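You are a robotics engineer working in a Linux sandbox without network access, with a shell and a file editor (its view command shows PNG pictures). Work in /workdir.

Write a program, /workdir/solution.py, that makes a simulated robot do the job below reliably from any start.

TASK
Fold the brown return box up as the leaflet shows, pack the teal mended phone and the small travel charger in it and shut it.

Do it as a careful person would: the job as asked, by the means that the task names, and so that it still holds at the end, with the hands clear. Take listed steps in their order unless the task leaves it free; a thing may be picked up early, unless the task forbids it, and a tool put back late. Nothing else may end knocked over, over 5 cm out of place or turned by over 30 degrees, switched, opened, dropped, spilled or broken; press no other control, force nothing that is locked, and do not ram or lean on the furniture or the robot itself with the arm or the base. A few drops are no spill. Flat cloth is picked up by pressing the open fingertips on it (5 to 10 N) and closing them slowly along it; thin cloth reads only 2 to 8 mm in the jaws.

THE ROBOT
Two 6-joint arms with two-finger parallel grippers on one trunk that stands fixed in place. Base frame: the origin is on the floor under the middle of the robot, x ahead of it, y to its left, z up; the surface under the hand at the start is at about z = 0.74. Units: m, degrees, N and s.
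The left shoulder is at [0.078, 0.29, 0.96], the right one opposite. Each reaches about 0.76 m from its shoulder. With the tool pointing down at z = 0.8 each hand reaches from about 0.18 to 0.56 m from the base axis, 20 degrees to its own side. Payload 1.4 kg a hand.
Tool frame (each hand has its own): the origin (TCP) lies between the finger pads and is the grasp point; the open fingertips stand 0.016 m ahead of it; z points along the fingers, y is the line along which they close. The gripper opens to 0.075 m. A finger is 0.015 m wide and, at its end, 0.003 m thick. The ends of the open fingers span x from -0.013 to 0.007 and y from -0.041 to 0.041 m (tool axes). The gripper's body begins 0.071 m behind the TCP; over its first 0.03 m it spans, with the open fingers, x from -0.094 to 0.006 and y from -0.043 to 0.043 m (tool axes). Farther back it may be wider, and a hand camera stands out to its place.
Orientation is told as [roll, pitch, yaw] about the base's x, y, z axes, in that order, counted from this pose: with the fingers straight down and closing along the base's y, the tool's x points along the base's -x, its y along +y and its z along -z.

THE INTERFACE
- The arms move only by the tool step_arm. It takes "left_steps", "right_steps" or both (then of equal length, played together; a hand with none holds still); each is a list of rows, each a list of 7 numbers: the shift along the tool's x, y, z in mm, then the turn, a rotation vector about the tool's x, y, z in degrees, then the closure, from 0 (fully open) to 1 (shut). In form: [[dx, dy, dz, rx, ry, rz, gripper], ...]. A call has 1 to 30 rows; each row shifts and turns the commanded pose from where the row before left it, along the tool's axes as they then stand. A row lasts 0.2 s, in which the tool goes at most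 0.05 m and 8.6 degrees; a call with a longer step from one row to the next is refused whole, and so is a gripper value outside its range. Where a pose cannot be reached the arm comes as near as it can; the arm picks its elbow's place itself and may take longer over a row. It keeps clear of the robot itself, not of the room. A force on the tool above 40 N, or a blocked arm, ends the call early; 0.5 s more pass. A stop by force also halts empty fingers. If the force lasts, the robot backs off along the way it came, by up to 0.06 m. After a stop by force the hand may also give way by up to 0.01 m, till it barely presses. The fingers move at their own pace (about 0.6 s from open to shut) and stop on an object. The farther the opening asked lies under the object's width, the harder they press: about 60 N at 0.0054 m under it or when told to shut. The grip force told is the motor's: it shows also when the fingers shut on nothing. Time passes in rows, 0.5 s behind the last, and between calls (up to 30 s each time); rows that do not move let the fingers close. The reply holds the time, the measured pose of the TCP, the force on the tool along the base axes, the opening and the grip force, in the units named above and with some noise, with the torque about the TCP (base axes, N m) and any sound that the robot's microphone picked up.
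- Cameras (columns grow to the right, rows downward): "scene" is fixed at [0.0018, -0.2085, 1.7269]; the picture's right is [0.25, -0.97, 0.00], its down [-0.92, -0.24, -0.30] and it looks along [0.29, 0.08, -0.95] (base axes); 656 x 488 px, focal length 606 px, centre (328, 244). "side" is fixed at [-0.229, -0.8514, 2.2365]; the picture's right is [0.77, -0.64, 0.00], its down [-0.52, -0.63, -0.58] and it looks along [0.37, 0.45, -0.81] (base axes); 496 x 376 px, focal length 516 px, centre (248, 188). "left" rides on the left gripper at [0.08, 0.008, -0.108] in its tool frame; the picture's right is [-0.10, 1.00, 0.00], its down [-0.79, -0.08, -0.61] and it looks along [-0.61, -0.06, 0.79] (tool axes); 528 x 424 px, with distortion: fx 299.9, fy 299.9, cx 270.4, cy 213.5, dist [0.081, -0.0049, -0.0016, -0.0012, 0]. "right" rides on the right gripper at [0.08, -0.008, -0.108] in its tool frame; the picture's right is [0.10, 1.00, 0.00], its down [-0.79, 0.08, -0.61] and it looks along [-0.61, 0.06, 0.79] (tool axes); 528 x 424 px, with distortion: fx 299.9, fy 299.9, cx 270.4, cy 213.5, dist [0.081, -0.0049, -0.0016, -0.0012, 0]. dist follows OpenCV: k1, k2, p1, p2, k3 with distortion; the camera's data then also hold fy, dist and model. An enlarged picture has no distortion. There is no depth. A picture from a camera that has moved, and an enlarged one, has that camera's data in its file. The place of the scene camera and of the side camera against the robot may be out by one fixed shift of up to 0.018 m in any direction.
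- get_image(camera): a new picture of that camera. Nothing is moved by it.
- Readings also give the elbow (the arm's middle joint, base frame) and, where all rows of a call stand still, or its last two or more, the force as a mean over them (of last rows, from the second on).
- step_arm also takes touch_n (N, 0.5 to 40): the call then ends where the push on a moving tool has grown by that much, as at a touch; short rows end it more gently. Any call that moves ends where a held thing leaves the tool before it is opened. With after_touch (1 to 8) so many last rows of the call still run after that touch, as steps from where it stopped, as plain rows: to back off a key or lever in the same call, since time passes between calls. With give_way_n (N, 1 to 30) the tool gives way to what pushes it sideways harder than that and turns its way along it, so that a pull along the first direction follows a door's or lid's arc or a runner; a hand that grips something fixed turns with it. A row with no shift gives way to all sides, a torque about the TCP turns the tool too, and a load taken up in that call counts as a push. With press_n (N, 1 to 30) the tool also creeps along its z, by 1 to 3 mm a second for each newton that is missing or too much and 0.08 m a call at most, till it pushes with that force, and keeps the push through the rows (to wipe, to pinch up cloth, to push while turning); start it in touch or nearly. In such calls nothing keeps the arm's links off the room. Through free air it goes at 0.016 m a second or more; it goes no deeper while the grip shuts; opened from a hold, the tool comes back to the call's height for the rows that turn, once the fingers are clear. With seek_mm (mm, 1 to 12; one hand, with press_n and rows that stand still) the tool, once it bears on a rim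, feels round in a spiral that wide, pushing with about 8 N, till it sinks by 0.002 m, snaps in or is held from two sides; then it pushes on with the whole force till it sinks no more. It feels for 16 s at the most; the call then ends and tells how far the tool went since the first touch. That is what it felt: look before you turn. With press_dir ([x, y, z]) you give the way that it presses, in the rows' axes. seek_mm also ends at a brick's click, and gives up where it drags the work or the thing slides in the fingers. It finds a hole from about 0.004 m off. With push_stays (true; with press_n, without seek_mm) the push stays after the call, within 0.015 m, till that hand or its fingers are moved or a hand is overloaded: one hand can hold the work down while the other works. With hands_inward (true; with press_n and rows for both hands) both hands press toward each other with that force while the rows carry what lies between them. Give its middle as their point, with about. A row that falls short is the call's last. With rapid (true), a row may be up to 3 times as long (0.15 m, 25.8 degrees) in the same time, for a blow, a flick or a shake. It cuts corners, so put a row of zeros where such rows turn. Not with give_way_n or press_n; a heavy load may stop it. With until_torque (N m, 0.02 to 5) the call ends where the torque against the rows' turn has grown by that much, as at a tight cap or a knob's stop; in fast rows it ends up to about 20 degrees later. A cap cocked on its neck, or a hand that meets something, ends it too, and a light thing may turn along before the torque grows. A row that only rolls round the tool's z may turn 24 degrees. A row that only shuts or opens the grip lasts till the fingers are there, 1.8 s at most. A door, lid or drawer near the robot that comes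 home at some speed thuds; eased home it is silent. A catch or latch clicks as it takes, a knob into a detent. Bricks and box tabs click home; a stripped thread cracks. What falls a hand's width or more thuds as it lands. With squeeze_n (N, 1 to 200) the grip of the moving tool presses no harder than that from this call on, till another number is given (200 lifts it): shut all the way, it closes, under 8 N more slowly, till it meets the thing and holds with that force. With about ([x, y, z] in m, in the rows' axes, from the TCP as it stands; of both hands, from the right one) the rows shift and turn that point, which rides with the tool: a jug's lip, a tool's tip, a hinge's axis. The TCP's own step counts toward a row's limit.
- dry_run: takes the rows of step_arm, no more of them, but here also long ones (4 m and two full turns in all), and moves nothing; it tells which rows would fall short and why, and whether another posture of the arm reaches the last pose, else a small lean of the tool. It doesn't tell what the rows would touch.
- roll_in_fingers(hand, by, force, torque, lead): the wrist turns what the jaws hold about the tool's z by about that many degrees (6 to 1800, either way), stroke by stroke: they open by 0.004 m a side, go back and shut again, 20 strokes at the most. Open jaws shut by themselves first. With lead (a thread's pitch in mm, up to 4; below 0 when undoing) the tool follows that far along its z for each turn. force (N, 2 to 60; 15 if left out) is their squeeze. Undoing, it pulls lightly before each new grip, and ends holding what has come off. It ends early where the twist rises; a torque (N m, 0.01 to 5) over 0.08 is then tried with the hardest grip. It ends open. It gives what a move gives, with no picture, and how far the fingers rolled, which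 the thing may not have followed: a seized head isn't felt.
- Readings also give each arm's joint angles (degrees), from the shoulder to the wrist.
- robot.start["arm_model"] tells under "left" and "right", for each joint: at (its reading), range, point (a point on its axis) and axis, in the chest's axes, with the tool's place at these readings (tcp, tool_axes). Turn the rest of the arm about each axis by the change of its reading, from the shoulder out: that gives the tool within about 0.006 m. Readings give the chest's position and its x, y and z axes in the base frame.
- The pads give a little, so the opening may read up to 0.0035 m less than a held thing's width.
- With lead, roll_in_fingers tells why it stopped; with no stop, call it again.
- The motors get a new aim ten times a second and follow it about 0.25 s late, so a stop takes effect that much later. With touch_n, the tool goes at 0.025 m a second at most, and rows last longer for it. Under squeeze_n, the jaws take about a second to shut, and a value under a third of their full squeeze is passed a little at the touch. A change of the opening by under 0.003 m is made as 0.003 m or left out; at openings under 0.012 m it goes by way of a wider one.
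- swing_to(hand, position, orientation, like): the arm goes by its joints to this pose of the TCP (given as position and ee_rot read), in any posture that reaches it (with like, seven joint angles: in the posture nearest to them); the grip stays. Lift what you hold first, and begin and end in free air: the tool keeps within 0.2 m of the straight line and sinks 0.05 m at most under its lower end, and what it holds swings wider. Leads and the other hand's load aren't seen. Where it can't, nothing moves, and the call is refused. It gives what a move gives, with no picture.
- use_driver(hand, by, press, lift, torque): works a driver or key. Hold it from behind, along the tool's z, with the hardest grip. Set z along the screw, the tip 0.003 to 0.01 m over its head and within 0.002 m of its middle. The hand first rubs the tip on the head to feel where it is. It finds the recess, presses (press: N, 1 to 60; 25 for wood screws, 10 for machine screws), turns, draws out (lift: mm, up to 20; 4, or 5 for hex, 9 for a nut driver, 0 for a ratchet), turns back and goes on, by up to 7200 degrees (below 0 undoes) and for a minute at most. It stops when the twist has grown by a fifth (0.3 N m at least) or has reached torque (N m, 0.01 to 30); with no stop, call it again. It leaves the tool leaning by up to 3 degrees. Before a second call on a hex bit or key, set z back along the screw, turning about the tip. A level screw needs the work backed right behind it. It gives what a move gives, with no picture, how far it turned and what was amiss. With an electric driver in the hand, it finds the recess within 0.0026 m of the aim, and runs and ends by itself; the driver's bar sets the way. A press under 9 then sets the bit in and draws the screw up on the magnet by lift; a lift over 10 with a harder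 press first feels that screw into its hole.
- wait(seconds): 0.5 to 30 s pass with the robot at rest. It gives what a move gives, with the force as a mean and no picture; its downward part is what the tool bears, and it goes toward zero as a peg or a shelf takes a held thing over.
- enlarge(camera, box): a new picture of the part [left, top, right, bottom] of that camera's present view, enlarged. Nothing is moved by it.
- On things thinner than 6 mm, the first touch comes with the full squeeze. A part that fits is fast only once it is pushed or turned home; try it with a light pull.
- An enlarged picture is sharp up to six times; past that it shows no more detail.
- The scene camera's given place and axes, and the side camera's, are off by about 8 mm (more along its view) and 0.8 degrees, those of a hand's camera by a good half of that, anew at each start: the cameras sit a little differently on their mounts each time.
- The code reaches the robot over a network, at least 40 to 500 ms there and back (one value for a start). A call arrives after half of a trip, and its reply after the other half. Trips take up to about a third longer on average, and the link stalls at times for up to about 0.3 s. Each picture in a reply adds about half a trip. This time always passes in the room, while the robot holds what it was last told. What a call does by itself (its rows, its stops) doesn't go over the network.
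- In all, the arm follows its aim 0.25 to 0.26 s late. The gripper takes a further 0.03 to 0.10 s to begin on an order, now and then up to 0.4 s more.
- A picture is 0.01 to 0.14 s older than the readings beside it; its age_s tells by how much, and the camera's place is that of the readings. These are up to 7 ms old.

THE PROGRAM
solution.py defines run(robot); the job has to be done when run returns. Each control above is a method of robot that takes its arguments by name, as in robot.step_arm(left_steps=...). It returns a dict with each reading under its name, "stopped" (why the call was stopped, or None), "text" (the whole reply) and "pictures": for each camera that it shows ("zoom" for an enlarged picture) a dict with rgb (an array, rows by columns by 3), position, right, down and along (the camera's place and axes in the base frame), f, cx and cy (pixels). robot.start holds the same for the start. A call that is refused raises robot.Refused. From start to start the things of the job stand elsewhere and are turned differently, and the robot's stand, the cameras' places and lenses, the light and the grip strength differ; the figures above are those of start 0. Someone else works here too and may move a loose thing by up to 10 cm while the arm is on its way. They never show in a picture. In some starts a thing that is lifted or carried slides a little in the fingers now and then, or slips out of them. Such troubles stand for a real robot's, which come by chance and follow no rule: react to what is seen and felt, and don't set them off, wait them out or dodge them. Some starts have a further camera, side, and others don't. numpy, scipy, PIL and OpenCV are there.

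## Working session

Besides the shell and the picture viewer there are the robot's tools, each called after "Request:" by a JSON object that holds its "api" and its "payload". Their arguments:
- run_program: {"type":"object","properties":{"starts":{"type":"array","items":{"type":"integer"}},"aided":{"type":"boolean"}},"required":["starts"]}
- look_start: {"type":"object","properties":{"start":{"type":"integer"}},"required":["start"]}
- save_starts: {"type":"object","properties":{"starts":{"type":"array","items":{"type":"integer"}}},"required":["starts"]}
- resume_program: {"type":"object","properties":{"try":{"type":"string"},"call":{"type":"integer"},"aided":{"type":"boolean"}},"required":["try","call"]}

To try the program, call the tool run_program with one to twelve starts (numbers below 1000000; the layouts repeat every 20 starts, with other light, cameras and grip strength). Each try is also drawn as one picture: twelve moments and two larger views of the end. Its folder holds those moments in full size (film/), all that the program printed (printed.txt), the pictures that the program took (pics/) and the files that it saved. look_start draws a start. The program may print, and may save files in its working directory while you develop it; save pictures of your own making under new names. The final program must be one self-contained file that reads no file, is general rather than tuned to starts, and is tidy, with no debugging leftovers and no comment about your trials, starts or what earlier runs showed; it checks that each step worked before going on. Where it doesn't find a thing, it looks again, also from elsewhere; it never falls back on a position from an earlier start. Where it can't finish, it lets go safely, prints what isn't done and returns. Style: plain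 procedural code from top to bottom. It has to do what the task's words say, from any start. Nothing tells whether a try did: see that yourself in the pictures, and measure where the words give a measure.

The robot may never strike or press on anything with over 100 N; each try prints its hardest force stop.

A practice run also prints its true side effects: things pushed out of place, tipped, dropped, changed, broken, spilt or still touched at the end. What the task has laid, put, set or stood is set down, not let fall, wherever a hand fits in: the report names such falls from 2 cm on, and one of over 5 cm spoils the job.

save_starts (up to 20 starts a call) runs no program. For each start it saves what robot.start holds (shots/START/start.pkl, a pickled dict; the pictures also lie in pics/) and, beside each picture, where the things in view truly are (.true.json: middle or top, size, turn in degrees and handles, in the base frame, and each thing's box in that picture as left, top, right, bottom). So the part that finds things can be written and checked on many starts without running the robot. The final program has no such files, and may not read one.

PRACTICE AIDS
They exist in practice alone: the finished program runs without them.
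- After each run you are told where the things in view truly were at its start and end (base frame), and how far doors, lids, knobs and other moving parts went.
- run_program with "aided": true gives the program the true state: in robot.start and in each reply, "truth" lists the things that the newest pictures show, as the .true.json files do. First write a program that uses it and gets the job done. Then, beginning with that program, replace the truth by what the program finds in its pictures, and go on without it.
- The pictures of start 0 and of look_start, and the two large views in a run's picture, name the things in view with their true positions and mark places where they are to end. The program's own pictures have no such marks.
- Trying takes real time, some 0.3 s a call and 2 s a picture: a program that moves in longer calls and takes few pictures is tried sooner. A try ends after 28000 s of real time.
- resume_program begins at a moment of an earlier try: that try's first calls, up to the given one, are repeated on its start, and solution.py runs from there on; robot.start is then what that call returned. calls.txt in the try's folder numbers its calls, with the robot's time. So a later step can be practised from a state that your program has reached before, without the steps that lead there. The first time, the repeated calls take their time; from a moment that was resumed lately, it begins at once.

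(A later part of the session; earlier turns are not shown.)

```bash
cd /workdir && cat src/g_lid.py src/h_things.py
```

```text
def tray_lifted(angle):
    """The move that turns the tray up about the back crease."""
    return crease("back") @ frame(ry(angle * DEG)) @ inv(crease("back"))


def take_front(height, lift=0):
    """Take the finished front wall between the right hand's fingers, in a way that lets them lift it by this angle."""
    holds = (S["box"] @ frame(leaning(180, aside, 180), (along, -0.0581, height)) for along in (0, 0.03, -0.03) for aside in (15, 25, 35, 0))
    hold, _ = best_of("right", ([hold, tray_lifted(lift) @ hold] for hold in holds), 10)
    come_to("right", hold, closure(0.026))
    set_grip("right", 1.0, rows=5, squeeze_n=30)
    return hold


def release_front():
    ease_off("right", [tip("right")] * 2)
    set_grip("right", closure(0.022), squeeze_n=200)
    withdraw("right")


def raise_back():
    """Break the back crease by lifting the tray while the back wall is pinned, then swing that wall upright with the lid on it."""
    hold = take_front(0.02, 12)
    H = crease("back")
    out = heading(H[:3, 0])
    expect({"back": 38}, ("back", "lid"))
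    pin("left", spot(22, 75, 1.4), leans_of("left", out, (50, 45)), 22)
    lifts = [tray_lifted(angle) @ hold for angle in np.linspace(0, 25, 12)]
    track("right", lifts, [[(UP * min(i, 2), None)] for i in range(len(lifts))], most=4)
    peek("broken", "left", "right")
    ease_off("right", lifts[::-1])
    unpin("left")
    follow("right", lifts[:1] * 3, [[(-UP * 4, None)]] * 3)
    peek("unpinned", "left", "right")
    angles, radii = np.r_[np.arange(2, 105, 3), 104], np.r_[np.linspace(0.172, 0.14, 20), [0.14] * 16]
    start, *poses = best_of("left", ([touching(R, carry(H, (0.205, 0, 0.001)), -UP)] + arc(H, R, angles, radii)[0]
                                     for R in leans_of("left", out, (52, 45))))
    come_to("left", start, 1.0)
    go("left", poses[0], pace=0.008)
    follow("left", poses[1:], rest=2)
    peek("back up", "left", "right")
    follow("left", poses[:11:-1])
    go("left", drawn_back(tip("left"), 0.06))
    release_front()
    withdraw("left")


def crease_flat(name, folder, pin_at, along, turns, peak):
    """Rock the box onto its lid, so that a wing or the flap comes down on one hand's fingertips, and fold that flat.
    The other hand pins the lid at a distance from the back crease."""
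    pinner, sense = other(folder), -SIDES[folder]
    H = crease(name, angles={**S["angles"], "back": 0, "lid": 0})
    along *= np.sign(H[:3, 1] @ S["box"][:3, 1])
    out = heading(H[:3, 0])

    def plan(R):
        under = touching(R, carry(H, (0.011, along, -CARD / 2)), -UP)
        return [shifted(drawn_back(under, 0.03), H[:3, 0] * 0.01), under] + panel_way(H, R, 0.0315, peak, 22, along)[0]

    start, under, *_ = best_of(folder, (plan(leaning(out + off, 50, out + off + sense * camera)) for off in turns for camera in (95, 80, 65)), 3)
    come_to(folder, start, 1.0, 0.14, 0.004)
    go(folder, under, pace=0.012, within=0.0015)

    def rocking(R):
        panels = [crease("back") @ frame(ry(-angle * DEG)) for angle in np.linspace(S["angles"]["back"] + 14, 0, 16)]
        return [touching(R, carry(P, (pin_at, 0, CARD / 2)), -P[:3, 2]) for P in panels]

    rock = best_of(pinner, map(rocking, leans_of(pinner, out + 180, (31, 36))), 3)
    come_to(pinner, rock[0], 1.0, 0.14)
    forces = np.r_[np.zeros(len(rock) - 3), np.linspace(1, 20, 8)]
    try:
        press_on(pinner, rock + rock[-1:] * 5, [[(-UP * f + H[:3, 0] * min(f, 2), None)] for f in forces])
        peek("rocked", folder, pinner)
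        slid = H[:3, 0] * 0.002 - UP * 0.0015 * (name != "flap")
        expect({}, ("back", "lid"), (name,))
        fold_panel(folder, name, shifted(H, slid), under[:3, :3], 0.0315, peak, along)
        unpin(pinner)
        follow(pinner, rock[-5::-1])
        for hand in (pinner, folder):
            withdraw(hand)
    finally:
        clear_hands()
        rock_back()


def rock_back():
    """The box may stay on its lid: nudge the tray's front down. A box that lies level is not touched."""
    hinge = S["box"] @ frame(p=(0, 0.0616, 0))
    way = [carry(hinge @ frame(rx(-tilt * DEG)), (0, -0.126, 0.016)) for tilt in np.linspace(58, 24, 9)]
    way += [way[-1] - S["box"][:3, 1] * out for out in (0.008, 0.016, 0.024, 0.032)]
    hand = "right" if S["box"][1, 3] < 0.05 or abs(yaw_of(S["box"])) < 45 * DEG else "left"
    home = heading(ARM_FOOT[hand] - way[-1])
    poses = best_of(hand, ([frame(leaning(home, tilt, home), point) for point in way] for tilt in (0, 10, 20, 30)))
    come_to(hand, poses[0], 1.0, 0.16, 0.004)
    peek("rock1", hand)
    follow(hand, poses[1:], rest=1)
    peek("rock2", hand)
    withdraw(hand)


def on_corner(back, lid, lean, width, depth):
    """The left hand's pose astride the lid's front corner, with its rear fingertip this far down the lid's outer face."""
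    P = placed("lid", angles={"back": back, "lid": lid})
    rear = heading(S["box"][:3, 1])
    R = leaning(rear, lean, rear + 90) @ ry(-np.interp(lean, (-30, 50), (22, 10)) * DEG)
    return frame(R, carry(P, (0.01, 0.215 - depth, -CARD / 2 - 0.0005)) - R[:, 1] * np.sign(R[:, 1] @ S["box"][:3, 1]) * width / 2)


def lid_way(keys, counts):
    """Each key holds the back wall's and the lid's crease angles, the hand's lean, its opening and depth (mm), and its push."""
    rows = np.vstack([keys[:1]] + [np.linspace(a, b, n + 1)[1:] for a, b, n in zip(keys, keys[1:], counts)])
    return ([on_corner(*row[:3], *row[3:5] / 1000) for row in rows], [[(in_section(row[5:]), None)] for row in rows],
            [closure(row[3] / 1000) for row in rows])


def lid_station():
    return station(-6 - yaw_of(S["edge"]) / DEG, 0.35, 0.05, np.clip(S["edge"][1, 3] - 0.11, 0.07, 0.215))


def lead_lid(keys, counts, extra):
    poses, pushes, grips = lid_way(keys, counts)
    return track("left", poses[1:], pushes[1:], grips=grips[1:], most=4, extra=extra)


def shut_lid():
    """Stand the lid upright, span it and its flap with the fingers so that the flap is bent well in, and swing it down like that."""
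    upright, low = (89, 15, 45, 36, 21, -1.5, -2), (84, 70, -1, 45, 50, 0, -3)
    take_front(0.026)
    poses, pushes, grips = lid_way([(30, 3, 52, 50, 12, 0, 0), (42, 5, 52, 50, 12, 0, 0), (70, 8, 52, 49, 12, -1.3, 0.5),
                                    (84, 10, 52, 47, 12, -2, -0.5), upright], (3, 7, 4, 3))
    come_to("left", drawn_back(poses[0], 0.03), closure(0.05), 0.16)
    expect({"back": 88, "lid": 92, "flap": 86}, ("back", "lid"))
    extra = track("left", poses, pushes, grips=grips, most=3)
    release_front()
    extra = lead_lid([upright, (88, 22, 45, 55, 50, -1.5, -3), (86, 26, 41, 45, 50, -0.5, -4), (84, 49, 20, 45, 50, 0, -3), low],
                     (9, 6, 6, 6), extra)
    for width in (45, 40, 35):
        tucked = (85, 84, -15, width, 50, 0, -3)
        extra = lead_lid([low, (84, 74, -5, width, 50, 0, -3), tucked], (3, 6), extra)
        print("z", round((tip("left") - S["left"]["goal"])[2, 3] * 1000), end=" ")  # dev
        if (tip("left") - S["left"]["goal"])[2, 3] < 0.006:
            break
        extra = lead_lid([tucked, low], (6,), np.zeros(6))
    else:
        raise GiveUp("the flap does not go in")
    lead_lid([tucked, (87, 85, -5, 52, 48, -0.5, -4), (89, 88, 12, 52, 46, -0.5, -6), (90, 90, 15, 52, 44, -1, -10),
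              (90, 90, 15, 52, 44, -1, -14)], (3, 3, 3, 3), extra)
    T = tip("left")
    ease_off("left", [shifted(T, UP * z) for z in (0.001, 0.001, 0.002, 0.003)])
    go("left", shifted(T, UP * 0.03), pace=0.006)
    peek("let go", "left")
    withdraw("left")


# ---------------------------------------------------------------- the phone and the charger

SIZES = {"phone": np.array([0.112, 0.046, 0.017]), "charger": np.array([0.045, 0.032, 0.023])}     # the charger without its prongs
BERTHS = {"phone": 0.025, "charger": -0.022}       # where each lies in the box, toward the lid from its middle
BITES = {"phone": 0.004, "charger": 0.012}           # how high above their undersides the fingertips take them


def blobs(name, picture):
    """Patches on the table that look like the thing, as (misfit, pose on the board)."""
    rgb = np.log(cv2.GaussianBlur(picture["rgb"].astype(np.float32), (0, 0), 0.7) + 6)
    image = rgb[..., 1] - rgb[..., 0] if name == "phone" else rgb.min(2)
    image[picture["hidden"]] = np.nan
    size = SIZES[name]
    xs, ys = np.arange(0.1, 0.8, 0.001), np.arange(-0.55, 0.5, 0.001)
    view = np.min([from_above(picture, image, xs, ys, BOARD_Z + share * size[2]) for share in ((0.3, 0.9) if name == "phone" else (0.8,))], 0)
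    if not np.isfinite(view).any():
        return
    if name == "phone":
        levels, tidying = np.nanpercentile(view, 80) + np.array([0.035, 0.06, 0.1, 0.17, 0.3]), cv2.MORPH_CLOSE
    else:
        levels, tidying = np.arange(3.9, 5.5, 0.12), cv2.MORPH_OPEN
    for level in levels:
        mask = cv2.morphologyEx(np.uint8(view > level), tidying, np.ones((9, 9), np.uint8))
        for contour in cv2.findContours(mask, cv2.RETR_LIST, cv2.CHAIN_APPROX_SIMPLE)[0]:
            (column, row), sides, angle = cv2.minAreaRect(contour)
            off = np.abs(np.sort(sides)[::-1] - size[:2] * 1000 - 2)
            filled = cv2.contourArea(cv2.convexHull(contour) if name == "phone" else contour) / (sides[0] * sides[1] + 1)
            if off.max() < 16 and filled > 0.75 and cv2.contourArea(contour, True) < 0:
                yaw = (90 - angle if sides[0] > sides[1] else -angle) * DEG
                pose = frame(rz(yaw), (xs[0] + row / 1000, ys[0] + column / 1000, BOARD_Z))
                ring = sample(view, cv2.boxPoints(((column, row), (sides[0] + 18, sides[1] + 18), angle))[None])
                core = sample(view, cv2.boxPoints(((column, row), (sides[0] - 14, sides[1] - 14), angle))[None])
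                contrast = np.nanmin(core) - np.nanmax(ring) if name == "charger" and np.isfinite(ring).any() else 1
                yield off.sum() / 20 + 3 * (1 - filled) - min(contrast, 1), pose


def find_thing(name, picture, near=None):
    """The thing's pose, or None; where it is expected near a place, patches far from there count less."""
    found = [(misfit + (0 if near is None else 6 * norm((pose - near)[:2, 3]) - 0.25), pose) for misfit, pose in blobs(name, picture)]
    found.sort(key=lambda pair: pair[0])
    if name == "charger" and "phone" in S:
        found = [pair for pair in found if (np.abs(inv(S["phone"]) @ pair[1])[:2, 3] > SIZES["phone"][:2] / 2).any()]
    S["dbg"] = found
    if found and found[0][0] < 0.45:
        pose = found[0][1]
        return shifted(pose, UP * CARD * (np.abs(inv(S["box"]) @ pose)[:2, 3] < (0.08, 0.06)).all())


def locate(name):
    """Look for a thing with the scene camera, and from above with the right hand where that fails."""
    for x, y in ((0.42, -0.17), (0.38, 0.1)):
        pose = find_thing(name, look_closely(corners((-260, 260), (-240, 240), (0,)) + (x, y, BOARD_Z)))
        if pose is not None:
            return pose
    for x, y in ((0.32, -0.25), (0.48, -0.25), (0.46, -0.05), (0.32, 0.0)):
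        travel("right", viewpoint("right", np.array([x, y, BOARD_Z]), leaning(180, 10, 180), 0.34), grip=0.0)
        pose = find_thing(name, look("right"))
        if pose is not None:
            return pose
    raise GiveUp(f"the {name} is not to be seen")


def berth(name):
    return S["box"] @ frame(p=(0, BERTHS[name], CARD / 2))


def is_packed(name):
    """Whether the thing lies in the box, clear of where the lid's wings and flap come down."""
    if name not in S:
        return False
    u, v, _ = carry(inv(S["box"]) @ S[name], corners((-500, 500), (-500, 500), (0,)) * SIZES[name]).T
    return np.abs(u).max() < 0.072 and v.min() > -0.053 and v.max() < 0.06


def carrying_plans(name):
    """Ways to take a thing across its width and set it in its berth: over it, on it, before the box, over the berth, in it."""
    for tilt in (0, 12, -10, 24, 33):
        for ends in ((0, 0), (180, 0), (0, 180), (180, 180)):
            hold = frame(leaning(0, tilt, 0), (0, 0, BITES[name] + 0.005 * abs(np.sin(tilt * DEG))))
            take, put = (T @ frame(rz(end * DEG)) @ hold for T, end in zip((S[name], berth(name)), ends))
            before = shifted(put, S["box"][:3, 1] * (-0.075 - SIZES[name][1] / 2 - BERTHS[name]))
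            yield [shifted(take, UP * 0.075), take, shifted(before, UP * 0.04), shifted(put, UP * 0.052), put]


def free_spot(name):
    """The nearest place on the board that is well within the right hand's reach, off the box's way and away from the other thing."""
    others = [S[thing][:2, 3] for thing in SIZES if thing != name and thing in S]
    spots = itertools.product(np.linspace(max(0.3, S["near"] + 0.05), 0.45, 6), np.linspace(-0.14, max(-0.26, S["edge"][1, 3] - 0.52), 5))
    return min(map(np.array, spots), key=lambda p: norm(p - S[name][:2, 3]) + sum(9 * max(0, 0.12 - norm(p - q)) for q in others))


def shifting_plans(name):
    """Holds, askew if need be, on a thing that lies in the way or out of reach: over it, on it, and on a free spot."""
    shift = np.r_[free_spot(name) - S[name][:2, 3], 0]
    for twist, roll, tilt, end in itertools.product((0, 18, -18), (0, 11, -11), (0, 15, -12, 30, -22, 42), (0, 180)):
        height = max(BITES[name], 0.002 + 0.033 * abs(np.sin(roll * DEG))) + 0.005 * abs(np.sin(tilt * DEG))
        hold = S[name] @ frame(rz((end + twist) * DEG) @ rx(roll * DEG) @ leaning(0, tilt, 0), (0, 0, height))
        yield [shifted(hold, UP * 0.06), hold, shifted(hold, shift)]


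def topple_phone():
    """The phone stands on its edge between the fingers: push it over, toward the middle of the board."""
    T = tip("right")
    way = T[:3, 1] * np.sign(T[:2, 1] @ (free_spot("phone") - T[:2, 3]))
    set_grip("right", 0.0, squeeze_n=200)
    go("right", above(T, 0.038), shifted(above(T, 0.038), way * 0.055), pace=0.008)


def take(name, plans):
    """Close in on a thing until the hand camera shows it where it is expected, and grip it; returns the rest of the way."""
    width = SIZES[name][1]
    height = 0.06
    for _ in range(6):
        hold = best_of("right", plans(name), 8)[1]
        over = shifted(hold, UP * height + hold[:3, 0] * height * SIZES[name][0] * 4)
        come_to("right", over, closure(width + 0.028), 0.1 * (height > 0.05), height / 15)
        last, picture = S[name], look("right")
        keep(f"{S['robot'].n}_{name}", picture)
        seen = find_thing(name, picture, last)
        if seen is None and norm(last[:2, 3] - S.get("missed", 0)) > 0.025:
            S["missed"] = last[:2, 3]
            raise GiveUp(f"the {name} is not where it was")
        S[name] = last if seen is None else seen
        moved = norm((S[name] - last)[:2, 3])
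        if moved > 0.006: print(name, height, (S[name] - last)[:3, 3] * 1000, round(S["dbg"][0][0], 2))
        if height < 0.05 and moved < 0.004:
            break
        height = 0.06 if moved > 0.02 else 0.03
    plan = best_of("right", plans(name), 8)
    go("right", plan[1], pace=0.01, within=0.002)
    peek("taking", "right")
    if (tip("right") - plan[1])[2, 3] > 0.005:
        raise GiveUp(f"a finger has come down on the {name}")
    set_grip("right", 1.0, rows=6, squeeze_n=35)
    peek("taken", "right")
    if not 0.6 * width < S["right"]["width"] < width + (0.004 if plans is carrying_plans else 0.012):
        if name == "phone" and 0.012 < S["right"]["width"] < 0.02:
            topple_phone()
        raise GiveUp(f"the {name} is not in the fingers")
    return plan[2:]


def set_down(T):
    follow("right", [shifted(T, UP * z) for z in (0.003, 0.001, 0, 0)], [[(-UP * f, None)] for f in (0, 1, 2, 2)], rest=2)
    peek("down", "right")
    set_grip("right", closure(S["right"]["width"] + 0.006), squeeze_n=200)
    go("right", drawn_back(tip("right"), 0.05), pace=0.01)
    withdraw("right")


def shift_thing(name):
    end, = take(name, shifting_plans)
    go("right", shifted(tip("right"), UP * 0.04), shifted(end, UP * 0.04), pace=0.015, within=0.003)
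    go("right", shifted(end, UP * 0.005), pace=0.01)
    set_down(end)
    S[name] = locate(name)


def pack(name):
    S[name] = locate(name)
    for _ in range(3):
        if first_clear("right", carrying_plans(name), 8, 2) is None:
            shift_thing(name)
        else:
            break
    before, over, put = take(name, carrying_plans)
    taken = tip("right")
    try:
        if (np.abs(inv(S["box"]) @ S[name])[:2, 3] > (0.1, 0.08)).any():
            go("right", shifted(taken, UP * 0.043), pace=0.012)
            travel("right", before)
        go("right", above(tip("right"), over[2, 3] - BOARD_Z), pace=0.012, within=0.002)
        peek("held", "right")
        travel("right", over)
        settle("right", within=0.0015)
        go("right", shifted(put, UP * 0.005), pace=0.01, within=0.0015)
    except GiveUp:
        come_to("right", shifted(taken, UP * 0.005), None, 0.07)
        set_down(taken)
        raise
    set_down(put)
```

```bash
cd /workdir && cat src/dev.py src/e_cal.py src/i_run.py
```

```text
# ---------------------------------------------------------------- development only
import pickle, time, os
np.set_printoptions(suppress=True, precision=1, linewidth=200)


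class Counted:
    def __init__(self, robot, n=0):
        self.robot, self.n, self.start, self.Refused, self.last = robot, n, robot.start, robot.Refused, robot.start

    def __getattr__(self, name):
        def call(**kw):
            self.n += 1
            self.last = getattr(self.robot, name)(**kw)
            if S.get("forces") and name == "step_arm":
                h = S["forces"]
                print(self.n, np.array(self.last[h + "_wrist_force"]), np.array(self.last[h + "_torque"]) * 100, np.array(self.last[h + "_position"]) * 1000)
            for l in self.last["text"].splitlines():
                if "heard" in l: print(">>", self.n, l[7:30], end=" ")
            return self.last
        return call


def ckpt(name):
    pickle.dump(({k: v for k, v in S.items() if k != "robot"}, S["robot"].n), open(f"ck_{name}.pkl", "wb"))
    open("ck.txt", "a").write(f"{name} {S['robot'].n}\n")


def restore(robot, path):
    state, n = pickle.load(open(path, "rb"))
    S.clear(); S.update(state); S["robot"] = Counted(robot, n)
    if "near" not in S: S["near"] = 0.25


def auto(robot):
    import glob
    for d in sorted(glob.glob("/workdir/runs/*_start*"), reverse=True)[:400]:
        if not os.path.exists(d + "/ck.txt") or not os.path.exists(d + "/calls.txt"): continue
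        times = {l.split()[0]: float(l.split()[1]) for l in open(d + "/calls.txt") if l[0].isdigit()}
        for name, n in [l.split() for l in open(d + "/ck.txt")][::-1]:
            if abs(times.get(n, -9) - robot.start["time_s"]) < 0.2:
                state, m = pickle.load(open(f"{d}/ck_{name}.pkl", "rb"))
                if m == int(n) and all(norm(np.subtract(state["reply"][h + "_position"], robot.start[h + "_position"])) < 0.008 for h in HANDS):
                    restore(robot, f"{d}/ck_{name}.pkl")
                    return name
    raise RuntimeError("no checkpoint")


def truth():
    return {t["name"].replace("brown return box", "").strip() or "box": t for t in S["robot"].last.get("truth", [])}


def tell(label="", *hands):
    t = truth()
    s = label
    for k, v in t.items():
        pass
    for h in hands:
        s += f" {h[0]}{np.int32(np.round(inbox_(tip(h)[:3, 3])))} w{S[h]['width'] * 1000:.0f} F{np.int32(np.round(S['reply'][h + '_wrist_force']))}"
    if "box" in t: s += " " + box_off(t)
    s += " | " + ", ".join(f"{abbr(short(k))} {v['now']:.0f}" for k, v in sorted(t.items()) if "now" in v and abs(v["now"]) > 2.9 and not any(w in k for w in S.get("mute", ["back ear"])))
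    snd = {k: v for k, v in S["reply"].items() if "sound" in k or "hear" in k}
    print(s, snd or "")


def keep(name, picture):
    pickle.dump((picture, truth(), {k: S[k] for k in ("box", "angles", "gauge") if k in S}), open(f"p_{name}.pkl", "wb"))
    cv2.imwrite(f"p_{name}.png", picture["rgb"][..., ::-1])


def snap(name, r=0.15, c=None):
    c = S["box"][:3, 3] if c is None else c
    keep(name, look_closely(c + corners((-r * 700, r * 700), (-r * 700, r * 700), (0, 40))))


def short(k):
    return {"front wall": "front", "wall top": "top", "inner wall": "inner", "back wall": "back", "lid flap": "flap"}.get(k, k.replace("lid wing", "wing"))


def cheat(name="seen"):
    """Follow the box by the truth (aided runs only)."""
    p = look_closely(spot(0, 30) + corners((-190, 190), (-190, 190), (0, 40)))
    t = truth()
    if "box" in t:
        T = lying(*t["box"]["centre"][:2], t["box"]["yaw"] * DEG)
        if "gauge" not in S: S["gauge"] = S["box"] @ inv(T)
        S["box"] = S["gauge"] @ T
    for k, v in t.items():
        if "now" in v: S["angles"][short(k)] = v["now"]
    if name:
        keep(f"{S['robot'].n:04d}_" + name.replace(" ", "_"), p); tell(f"{S['robot'].n} {name}:")


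def peek(label, *hands):
    if not any(w in label for w in S.get("peeks", [])): return
    p = look(hands[0])
    t = truth()
    keep(f"{S['robot'].n}_" + label.replace(" ", "_"), p)
    tell(label, *hands)




def inbox_(p):
    return carry(inv(S["box"]), p) * 1000


def trace(hand, T):
    p = look(S["trace"] if S["trace"] in HANDS else hand)
    keep(f"{S['robot'].n}_tr", p)
    t = truth()
    print(f"w{S[hand]['width'] * 1000:.0f} g{S['reply'][hand + '_grasp_force']:.0f}", inbox_(tip(hand)[:3, 3]), inbox_(tip(hand)[:3, 3]) - inbox_(T[:3, 3]), "F", inbox_(np.array(S["reply"][hand + "_wrist_force"]) / 1000 + S["box"][:3, 3]),
          box_off(t), ", ".join(f"{short(k).replace('left ', 'L').replace('right ', 'R')} {v['now']:.0f}" for k, v in sorted(t.items()) if "now" in v and abs(v["now"]) > 2.9 and any(k.startswith(w) for w in S.get("watch", [""]))))


def model_force(hand):
    q = S[hand]["q"]; T = true_tip(hand, q)
    J = np.array([np.r_[(true_tip(hand, q + e * 1e-5) - T)[:3, 3], rotvec(true_tip(hand, q + e * 1e-5)[:3, :3] @ T[:3, :3].T)] for e in np.eye(6)]) / 1e-5
    return inbox_(np.linalg.solve(J, STIFFNESS * (S[hand]["aim"] - q))[:3] / 1000 + S["box"][:3, 3])


def extra():
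    return [l for l in S["reply"]["text"].splitlines() if not l.startswith(("left", "right", "chest", "time"))]


def abbr(k):
    return k.replace("left ", "L").replace("right ", "R").replace(" ear", "E").replace("front", "fr").replace("back", "bk")


def report(pictures, state, match, seen):
    t = truth()
    n = S["robot"].n
    line = f"{n} {str(S.get('what'))[:6]}" + f" m{match * 100:.0f}/{seen * 100:.0f}" * int(match < 0.96 or seen < 0.75) + f" {state['x']:.0f},{state['y']:.0f},{state['yaw']:.0f}"
    if "box" in t and "gauge" in S:
        T = S["gauge"] @ lying(*t["box"]["centre"][:2], t["box"]["yaw"] * DEG)
        e = np.array([state['x'] - T[0, 3] * 1000, state['y'] - T[1, 3] * 1000, wrap(state['yaw'] * DEG - yaw_of(T)) / DEG])
        if np.abs(e).max() > 1.6: line += f" ERR {e}"
        if t["box"]["tilt"]: line += f" TILT {t['box']['tilt']}"
    now = {short(k): v["now"] for k, v in t.items() if "now" in v}
    old = S.get("before", state)
    for k in CREASES:
        off = k in now and abs(now[k] - state[k]) > (7 if k not in S["caught"] else 12)
        if off or abs(state[k] - old[k]) > 6 and k not in S["caught"]:
            line += f" {abbr(k)} {state[k]:.0f}" + (f"({now[k]:.0f}{'!' * off})" if k in now else "")
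    print(line)
    for i, p in enumerate(pictures):
        name = f"{n:04d}_{i}_" + re.sub(r"\W", "_", str(S.get("what")))[:12]
        p = {k: v for k, v in p.items() if k not in ("card", "flutes", "unsure")}
        pickle.dump((p, t, dict({k: S[k] for k in ("box", "angles", "gauge", "touched", "caught", "before") if k in S}, state=state)), open(f"p_{name}.pkl", "wb"))
        cv2.imwrite(f"p_{name}.png", p["rgb"][..., ::-1])


def gauge():
    look_at_blank()
    t = truth()
    if "box" in t: S["gauge"] = S["box"] @ inv(lying(*t["box"]["centre"][:2], t["box"]["yaw"] * DEG))


def box_off(t):
    if "box" not in t or "gauge" not in S: return ""
    D = inv(S["box"]) @ S["gauge"] @ lying(*t["box"]["centre"][:2], t["box"]["yaw"] * DEG)
    return f"box{D[0, 3] * 1000:+.0f}{D[1, 3] * 1000:+.0f}{yaw_of(D) / DEG:+.0f}t{t['box']['tilt']}"


def polar(hand, H, label):
    if not S.get("trace"):
        return print(label, end=" ")
    keep(f"{S['robot'].n}_tr", look(hand))
    t = {short(k): v for k, v in truth().items()}
    name = S["touched"][-1][0]
    q = S[hand]["q"]; T = true_tip(hand, q)
    J = np.array([np.r_[(true_tip(hand, q + e * 1e-5) - T)[:3, 3], rotvec(true_tip(hand, q + e * 1e-5)[:3, :3] @ T[:3, :3].T)] for e in np.eye(6)]) / 1e-5
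    rest = (S[hand]["aim"] - q - S[hand]["load"]) / friction(hand, q)
    if name in t:
        a = t[name]["now"] * DEG
        c = carry(inv(H), carry(S["gauge"], t[name]["centre"])) * 1000
        half = 19.7 if "side" in name else 15.8
        p = carry(inv(H), tip(hand)[:3, 3]) * 1000
        root = c - half * np.array([np.cos(a), 0, np.sin(a)])
        label += f" true {a / DEG:.0f} r{(p - root) @ (np.cos(a), 0, np.sin(a)):.0f} n{(p - root) @ (-np.sin(a), 0, np.cos(a)):.0f} root {root[0]:.0f},{root[2]:.0f}"
    print(label)


def where():
    import traceback
    return "/".join(f"{f.name[:9]}:{f.lineno}" if i == 0 else f.name[:9] for i, f in enumerate(
        [f for f in traceback.extract_stack()[::-1] if f.name not in ("where", "log", "send", "follow", "go", "settle", "<lambda>", "travel", "come_to")][:2]))


def log(aims, was):
    with open("log.pkl", "ab") as f:
        for h in aims:
            pickle.dump((S["robot"].n, h, where(), np.array(aims[h]), was[h], S[h]["q"], S[h]["load"], S[h].get("goal"), S[h]["fix"], S["reply"][h + "_wrist_force"]), f)


def to_file(f):
    import contextlib
    def g(*a):
        if not S.get("tofile") or a[0] == "blocked": return f(*a)
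        with open("trace.txt", "a") as out, contextlib.redirect_stdout(out):
            if f.__name__ != "peek": print(S["robot"].n, end=" ")
            return f(*a)
    return g


peek, polar, trace = to_file(peek), to_file(polar), to_file(trace)


# ---------------------------------------------------------------- getting one's bearings

# Views of the blank for a hand camera: the hand's pitch, roll and turn (degrees), and the distance.
SURVEY = [(5, 0, 0, .36), (0, 0, 60, .3), (25, 25, 50, .26), (30, 0, 0, .2), (25, -25, -50, .26), (0, 0, -60, .28), (0, 0, 0, .22)]


def look_at_blank():
    return look_closely(carry(S["box"], np.c_[OUTLINE * 1.1, 0 * OUTLINE[:, 0]]))


def find_blank():
    for _ in range(3):
        S["scene"] = look("scene")
        _, S["box"] = search_blank(S["scene"])
        S["spells"].append(S["box"])
        if use_view(look_at_blank()):
            return calibrate()
        S["spells"].pop()
    raise Unfinished("the flat box is not to be seen")


def blank_has_stayed():
    fit = fit_blank(look_at_blank(), S["box"])
    if fit is None:
        return False
    moved = inv(S["scene_views"][-1]["seen"]) @ fit[0]
    shift = S["scene_views"][-1]["pose"][:3, :3] @ (fit[0] - S["scene_views"][-1]["seen"])[:3, 3]
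    sight = unit(S["box"][:3, 3] - S["scene"]["pose"][:3, 3])
    return norm(np.cross(shift, sight)) < 0.002 and abs(yaw_of(moved)) < 1 * DEG


def survey(hand):
    middle = carry(S["box"], (0, 0.02, 0))
    way = np.arctan2(*(middle - ARM_FOOT[hand])[1::-1])
    pictures = []
    for pitch, roll, turn, distance in SURVEY:
        turns = (rz(way) @ ry(-(pitch + more) * DEG) @ rx(roll * DEG) @ POINT_DOWN @ rz(turn * DEG) for more in range(0, 40, 5))
        T = next((T for T in (viewpoint(hand, middle, R, distance) for R in turns) if slack(hand, T) > 3), None)
        if T is not None:
            a, b = S[hand]["aim"], joints_for(hand, T)
            send({hand: list(np.linspace(a, b, int(np.abs(b - a).max() / (6 * DEG)) + 2)[1:]) + [b] * 2})
            pictures.append(look(hand))
            if use_view(pictures[-1]) and len(S[hand]["views"]) < 3:
                calibrate()
    go(hand, shifted(tip(hand), UP * 0.08), park(hand))
    review(hand, pictures)


def get_bearings():
    """Find the blank and the board's edge, and calibrate both arms on views of the blank."""
    S.update(spells=[], scene_views=[], errors=np.zeros(42), angles=dict.fromkeys(CREASES, 0.0), touched=[], caught=set())
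    for hand in HANDS:
        swing(hand, park(hand))
    find_blank()
    for hand in HANDS * 3:
        if not S[hand]["views"]:
            survey(hand)
            if len(S[hand]["views"]) < 4 or not blank_has_stayed():
                print("   again", hand, len(S[hand]["views"]))
                S[hand]["views"] = []
                find_blank()
    if not all(S[hand]["views"] for hand in HANDS):
        raise Unfinished("a hand's camera does not show the box")
    r = calibrate()
    S["calibrated"] = True
    S["edge"], S["near"] = find_board(S["scene"])
    if S["edge"] is None:
        S["edge"], S["near"] = find_board(look_closely(corners((250, 750), (-100, 400), (1000 * BOARD_Z,))))
    if S["edge"] is None:
        raise Unfinished("the board's edge is not to be seen")
    print("cal", round(np.sqrt((r ** 2).mean()), 2), round(np.abs(r).max(), 1), [(len(S[h]["views"]), len(S[h]["apexes"])) for h in HANDS], "edge", S["edge"][1, 3].round(3), round(yaw_of(S["edge"]) / DEG), S["near"].__round__(3))


# ---------------------------------------------------------------- the job

def bent(name, least):
    return lambda: S["angles"][name] >= least


def inner_side():
    """The side that lies on the board while the blank lies along its left edge."""
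    return "right" if yaw_of(S["box"]) < 0 else "left"


def is_by_edge(goal):
    off = inv(goal) @ S["box"]
    return abs(off[0, 3]) < 0.017 and abs(off[1, 3]) < 0.03 and abs(yaw_of(off)) < 10 * DEG


def lay_by_edge():
    goal = side_station(inner_side())
    move = slide_box if max(S["angles"][side + " side"] for side in SIDES) > 45 else drag_by_slot
    until("lay the blank by the board's edge", lambda: is_by_edge(goal), lambda: move(goal), 5)


def first_side():
    if S["angles"][inner_side() + " side"] < 20:
        lay_by_edge()
    raise_inner_side(inner_side())


def second_side():
    side = other(inner_side())
    if S["angles"][side + " side"] < 20 and carry(inv(S["edge"]), crease(side + " side")[:3, 3])[1] < -0.015:
        lay_by_edge()
    if S["angles"][side + " side"] > 20 and S["box"][1, 3] > 0.21:
        bring_box(shifted(S["box"], S["edge"][:3, 1] * (0.18 - S["box"][1, 3])), 0.02, 10)
    raise_outer_side(side)


def front_station():
    return station(0, 0.385, 0.05, max(0.072, S["edge"][1, 3] - 0.17))


def in_the_way():
    """The loose things that lie where the right hand has to come under the box's front."""
    places = {name: carry(inv(front_station()), S[name][:3, 3]) for name in SIZES if name in S}
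    return [name for name, (u, v, _) in places.items() if u < 0.06 and v > -0.26]


def make_room():
    for name in SIZES:
        S[name] = locate(name)
    for name in in_the_way():
        shift_thing(name)


def ears():
    bring_box(front_station(), 0.02, 8)
    fold_ears()


def front():
    make_room()
    bring_box(front_station(), 0.015, 5)
    fold_front()


def back():
    bring_box(station(0, 0.345, 0.045, max(0.175, S["edge"][1, 3] - 0.09)), 0.015, 6)
    raise_back()


def flap():
    bring_box(station(0, 0.345, 0.045, max(0.18, S["edge"][1, 3] - 0.09)), 0.02, 10)
    crease_flat("flap", "left", 0.102, 0, (0, -12, -24), 116)


def wing(side):
    """The lid points toward the robot; where it juts over the board's near edge, the hands work nearer to the tray."""
    beyond = min(0.195, 0.56 - S["near"])
    bring_box(station(90 - yaw_of(S["edge"]) / DEG, 0.48, beyond, np.clip(S["edge"][1, 3] - 0.14, 0.13, 0.17)), 0.014, 5)
    nearer = np.clip(S["near"] + 0.185 - 0.4 - carry(inv(S["edge"]), S["box"][:3, 3])[0], 0, 0.018)
    crease_flat(side + " wing", other(side), 0.114 - nearer, 0.006 - nearer, (0, -4 * SIDES[side]), 168)


def packing(name):
    bring_box(lid_station(), 0.02, 8)
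    pack(name)
    S[name] = locate(name)


def lid():
    bring_box(lid_station(), 0.02, 8)
    shut_lid()


STEPS = [
    ("room", lambda: "charger" in S and not in_the_way(), make_room),
    ("first", lambda: S["angles"][inner_side() + " side"] > 60, first_side),
    ("second", lambda: S["angles"][other(inner_side()) + " side"] > 66, second_side),
    ("ears", lambda: not open_ears(), ears),
    ("front", bent("front", 84), front),
    ("tabs", lambda: "front" in S["caught"], press_front_again),
    ("back", bent("back", 25), back),
    ("flap", bent("flap", 39), flap),
    ("left wing", bent("left wing", 78), lambda: wing("left")),
    ("right wing", bent("right wing", 78), lambda: wing("right")),
    ("phone", lambda: is_packed("phone"), lambda: packing("phone")),
    ("charger", lambda: is_packed("charger"), lambda: packing("charger")),
    ("lid", lambda: S["angles"]["back"] + S["angles"]["lid"] > 173, lid)]


def job(first=None, last=None, tries=3):
    names = [s[0] for s in STEPS]
    try:
        for what, done, step in STEPS[names.index(first) if first else 0:names.index(last) + 1 if last else None]:
            S["trace"] = S.get("traces", {}).get(what)
            until(what, done, step, tries)
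            ckpt(what.replace(" ", "_"))
    except Unfinished as trouble:
        print("NOT DONE:", trouble)
```

```bash
cd /workdir && cp -r src src_170 && cat w/ed.py && grep -n "\[\[(\|, in pushes\|pushes\[" src/*.py | cut -c1-220
```

```text
def sub(name, *pairs):
    p = "/workdir/src/" + name
    s = open(p).read()
    for old, new in pairs:
        assert s.count(old) == 1, (name, s.count(old), old)
        s = s.replace(old, new)
    open(p, "w").write(s)


def cut(name, start, end, new):
    p = "/workdir/src/" + name
    s = open(p).read()
    assert s.count(start) == 1, (name, s.count(start), start)
    i = s.index(start)
    j = s.index(end, i + 1) if end else len(s)
    open(p, "w").write(s[:i] + new + s[j:])
src/a_core.py:305:        force, point = pushes[i][0] if pushes else (np.zeros(3), None)
src/a_core.py:342:        follow(hand, poses[-6:], pushes[-6:], rest=2)
src/d_move.py:82:    press_on(hand, way, [[(np.multiply(brace, f / force) - UP * f, None)] for f in forces])
src/d_move.py:95:    points = np.array([point for (_, point), in pushes])
src/d_move.py:113:               [[(force + unit(force) * more + bearing, point + crept) for force, point in pushes[k]] for k in ahead])
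src/d_move.py:156:        turn_by_force(hand, poses, [[(3.5 * unit(n - H[:3, 0] * np.interp(a, (20, 60), (0.3, 0))), T[:3, 3])] for a, n, T in zip(angles, normals, poses)], 0, 10, drift)
src/f_fold.py:32:    pushes = [[(in_section(force), None)] for force in [(0, 0), (0, -1), (0, -2)] + [(-1.5, -2.5)] * 9]
src/f_fold.py:37:    pushes = [[(2 * unit((B - A)[:3, 3]) - UP * 3, None)] for A, B in zip(poses[len(sweep) - 1:], drag)]
src/f_fold.py:112:    follow("left", [shifted(T, -UP * z) for z in (-0.002, 0, 0.002, 0.004, 0.006, 0.007)], [[(-UP * f, None)] for f in (0, 0, 1, 2, 3, 4)], rest=2)
src/f_fold.py:124:    follow(hand, [way[3]] * 2, [[(-UP * f, None)] for f in (2, 4)], rest=1)
src/f_fold.py:138:    pushes = [[(-UP * force - H[:3, 0] * min(3, width / 5), prying(H, anchor, lean, 0)[:3, 3])] for lean, width in zip(leans, widths)]
src/f_fold.py:140:    follow("right", poses[:1] * 3, [[(-UP * force * share, None)] for share in (0.4, 0.7, 1)], rest=1)
src/f_fold.py:142:    follow("right", poses[1:], pushes[1:], grips[1:], rest=2)
src/f_fold.py:144:    follow("right", poses[-2::-1], [[(-UP * 5, point)] for (_, point), in pushes[-2::-1]], grips[-2::-1], rest=1)
src/f_fold.py:217:    pushes = [[(n * np.interp(a, (-5, 15, 130, 165), (0, 2, 2, 0)), None)] for a, n in zip(angles, normals)]
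src/f_fold.py:300:    follow("left", way + way[-1:] * 4, [[(-UP * f, None)] for f in np.r_[np.zeros(len(way)), np.arange(1, 5) * force / 4]], rest=1)
src/f_fold.py:351:    follow("right", poses[1:], [[(unit(way) * S["push"], point)] for (way, point), in pushes[1:]], grips[1:])
src/f_fold.py:355:        follow("right", way, [[(-UP * f, None)] for f in np.linspace(S["push"], force, len(way) + 1)[1:]], rest=1)
src/f_fold.py:379:    follow("left", way + [T] * 3, [[(-UP * f, None)] for f in np.r_[np.zeros(len(way) - 1), 2, 4, 6, 8]], rest=1)
src/f_fold.py:385:        follow(hand, [T if hand == "left" else held] * 2, [[(-UP * force, None)]] * 2, rest=1)
src/f_fold.py:433:    track("left", poses, [[(-H[:3, 0] * np.interp(a, (65, 80, 92), (0, 1.5, 1.5)), None)] for a in angles], most=2)
src/g_lid.py:31:    track("right", lifts, [[(UP * min(i, 2), None)] for i in range(len(lifts))], most=4)
src/g_lid.py:35:    follow("right", lifts[:1] * 3, [[(-UP * 4, None)]] * 3)
src/g_lid.py:74:        press_on(pinner, rock + rock[-1:] * 5, [[(-UP * f + H[:3, 0] * min(f, 2), None)] for f in forces])
src/g_lid.py:114:    return ([on_corner(*row[:3], *row[3:5] / 1000) for row in rows], [[(in_section(row[5:]), None)] for row in rows],
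src/g_lid.py:124:    return track("left", poses[1:], pushes[1:], grips=grips[1:], most=4, extra=extra)
src/h_things.py:146:    follow("right", [shifted(T, UP * z) for z in (0.003, 0.001, 0, 0)], [[(-UP * f, None)] for f in (0, 1, 2, 2)], rest=2)
```

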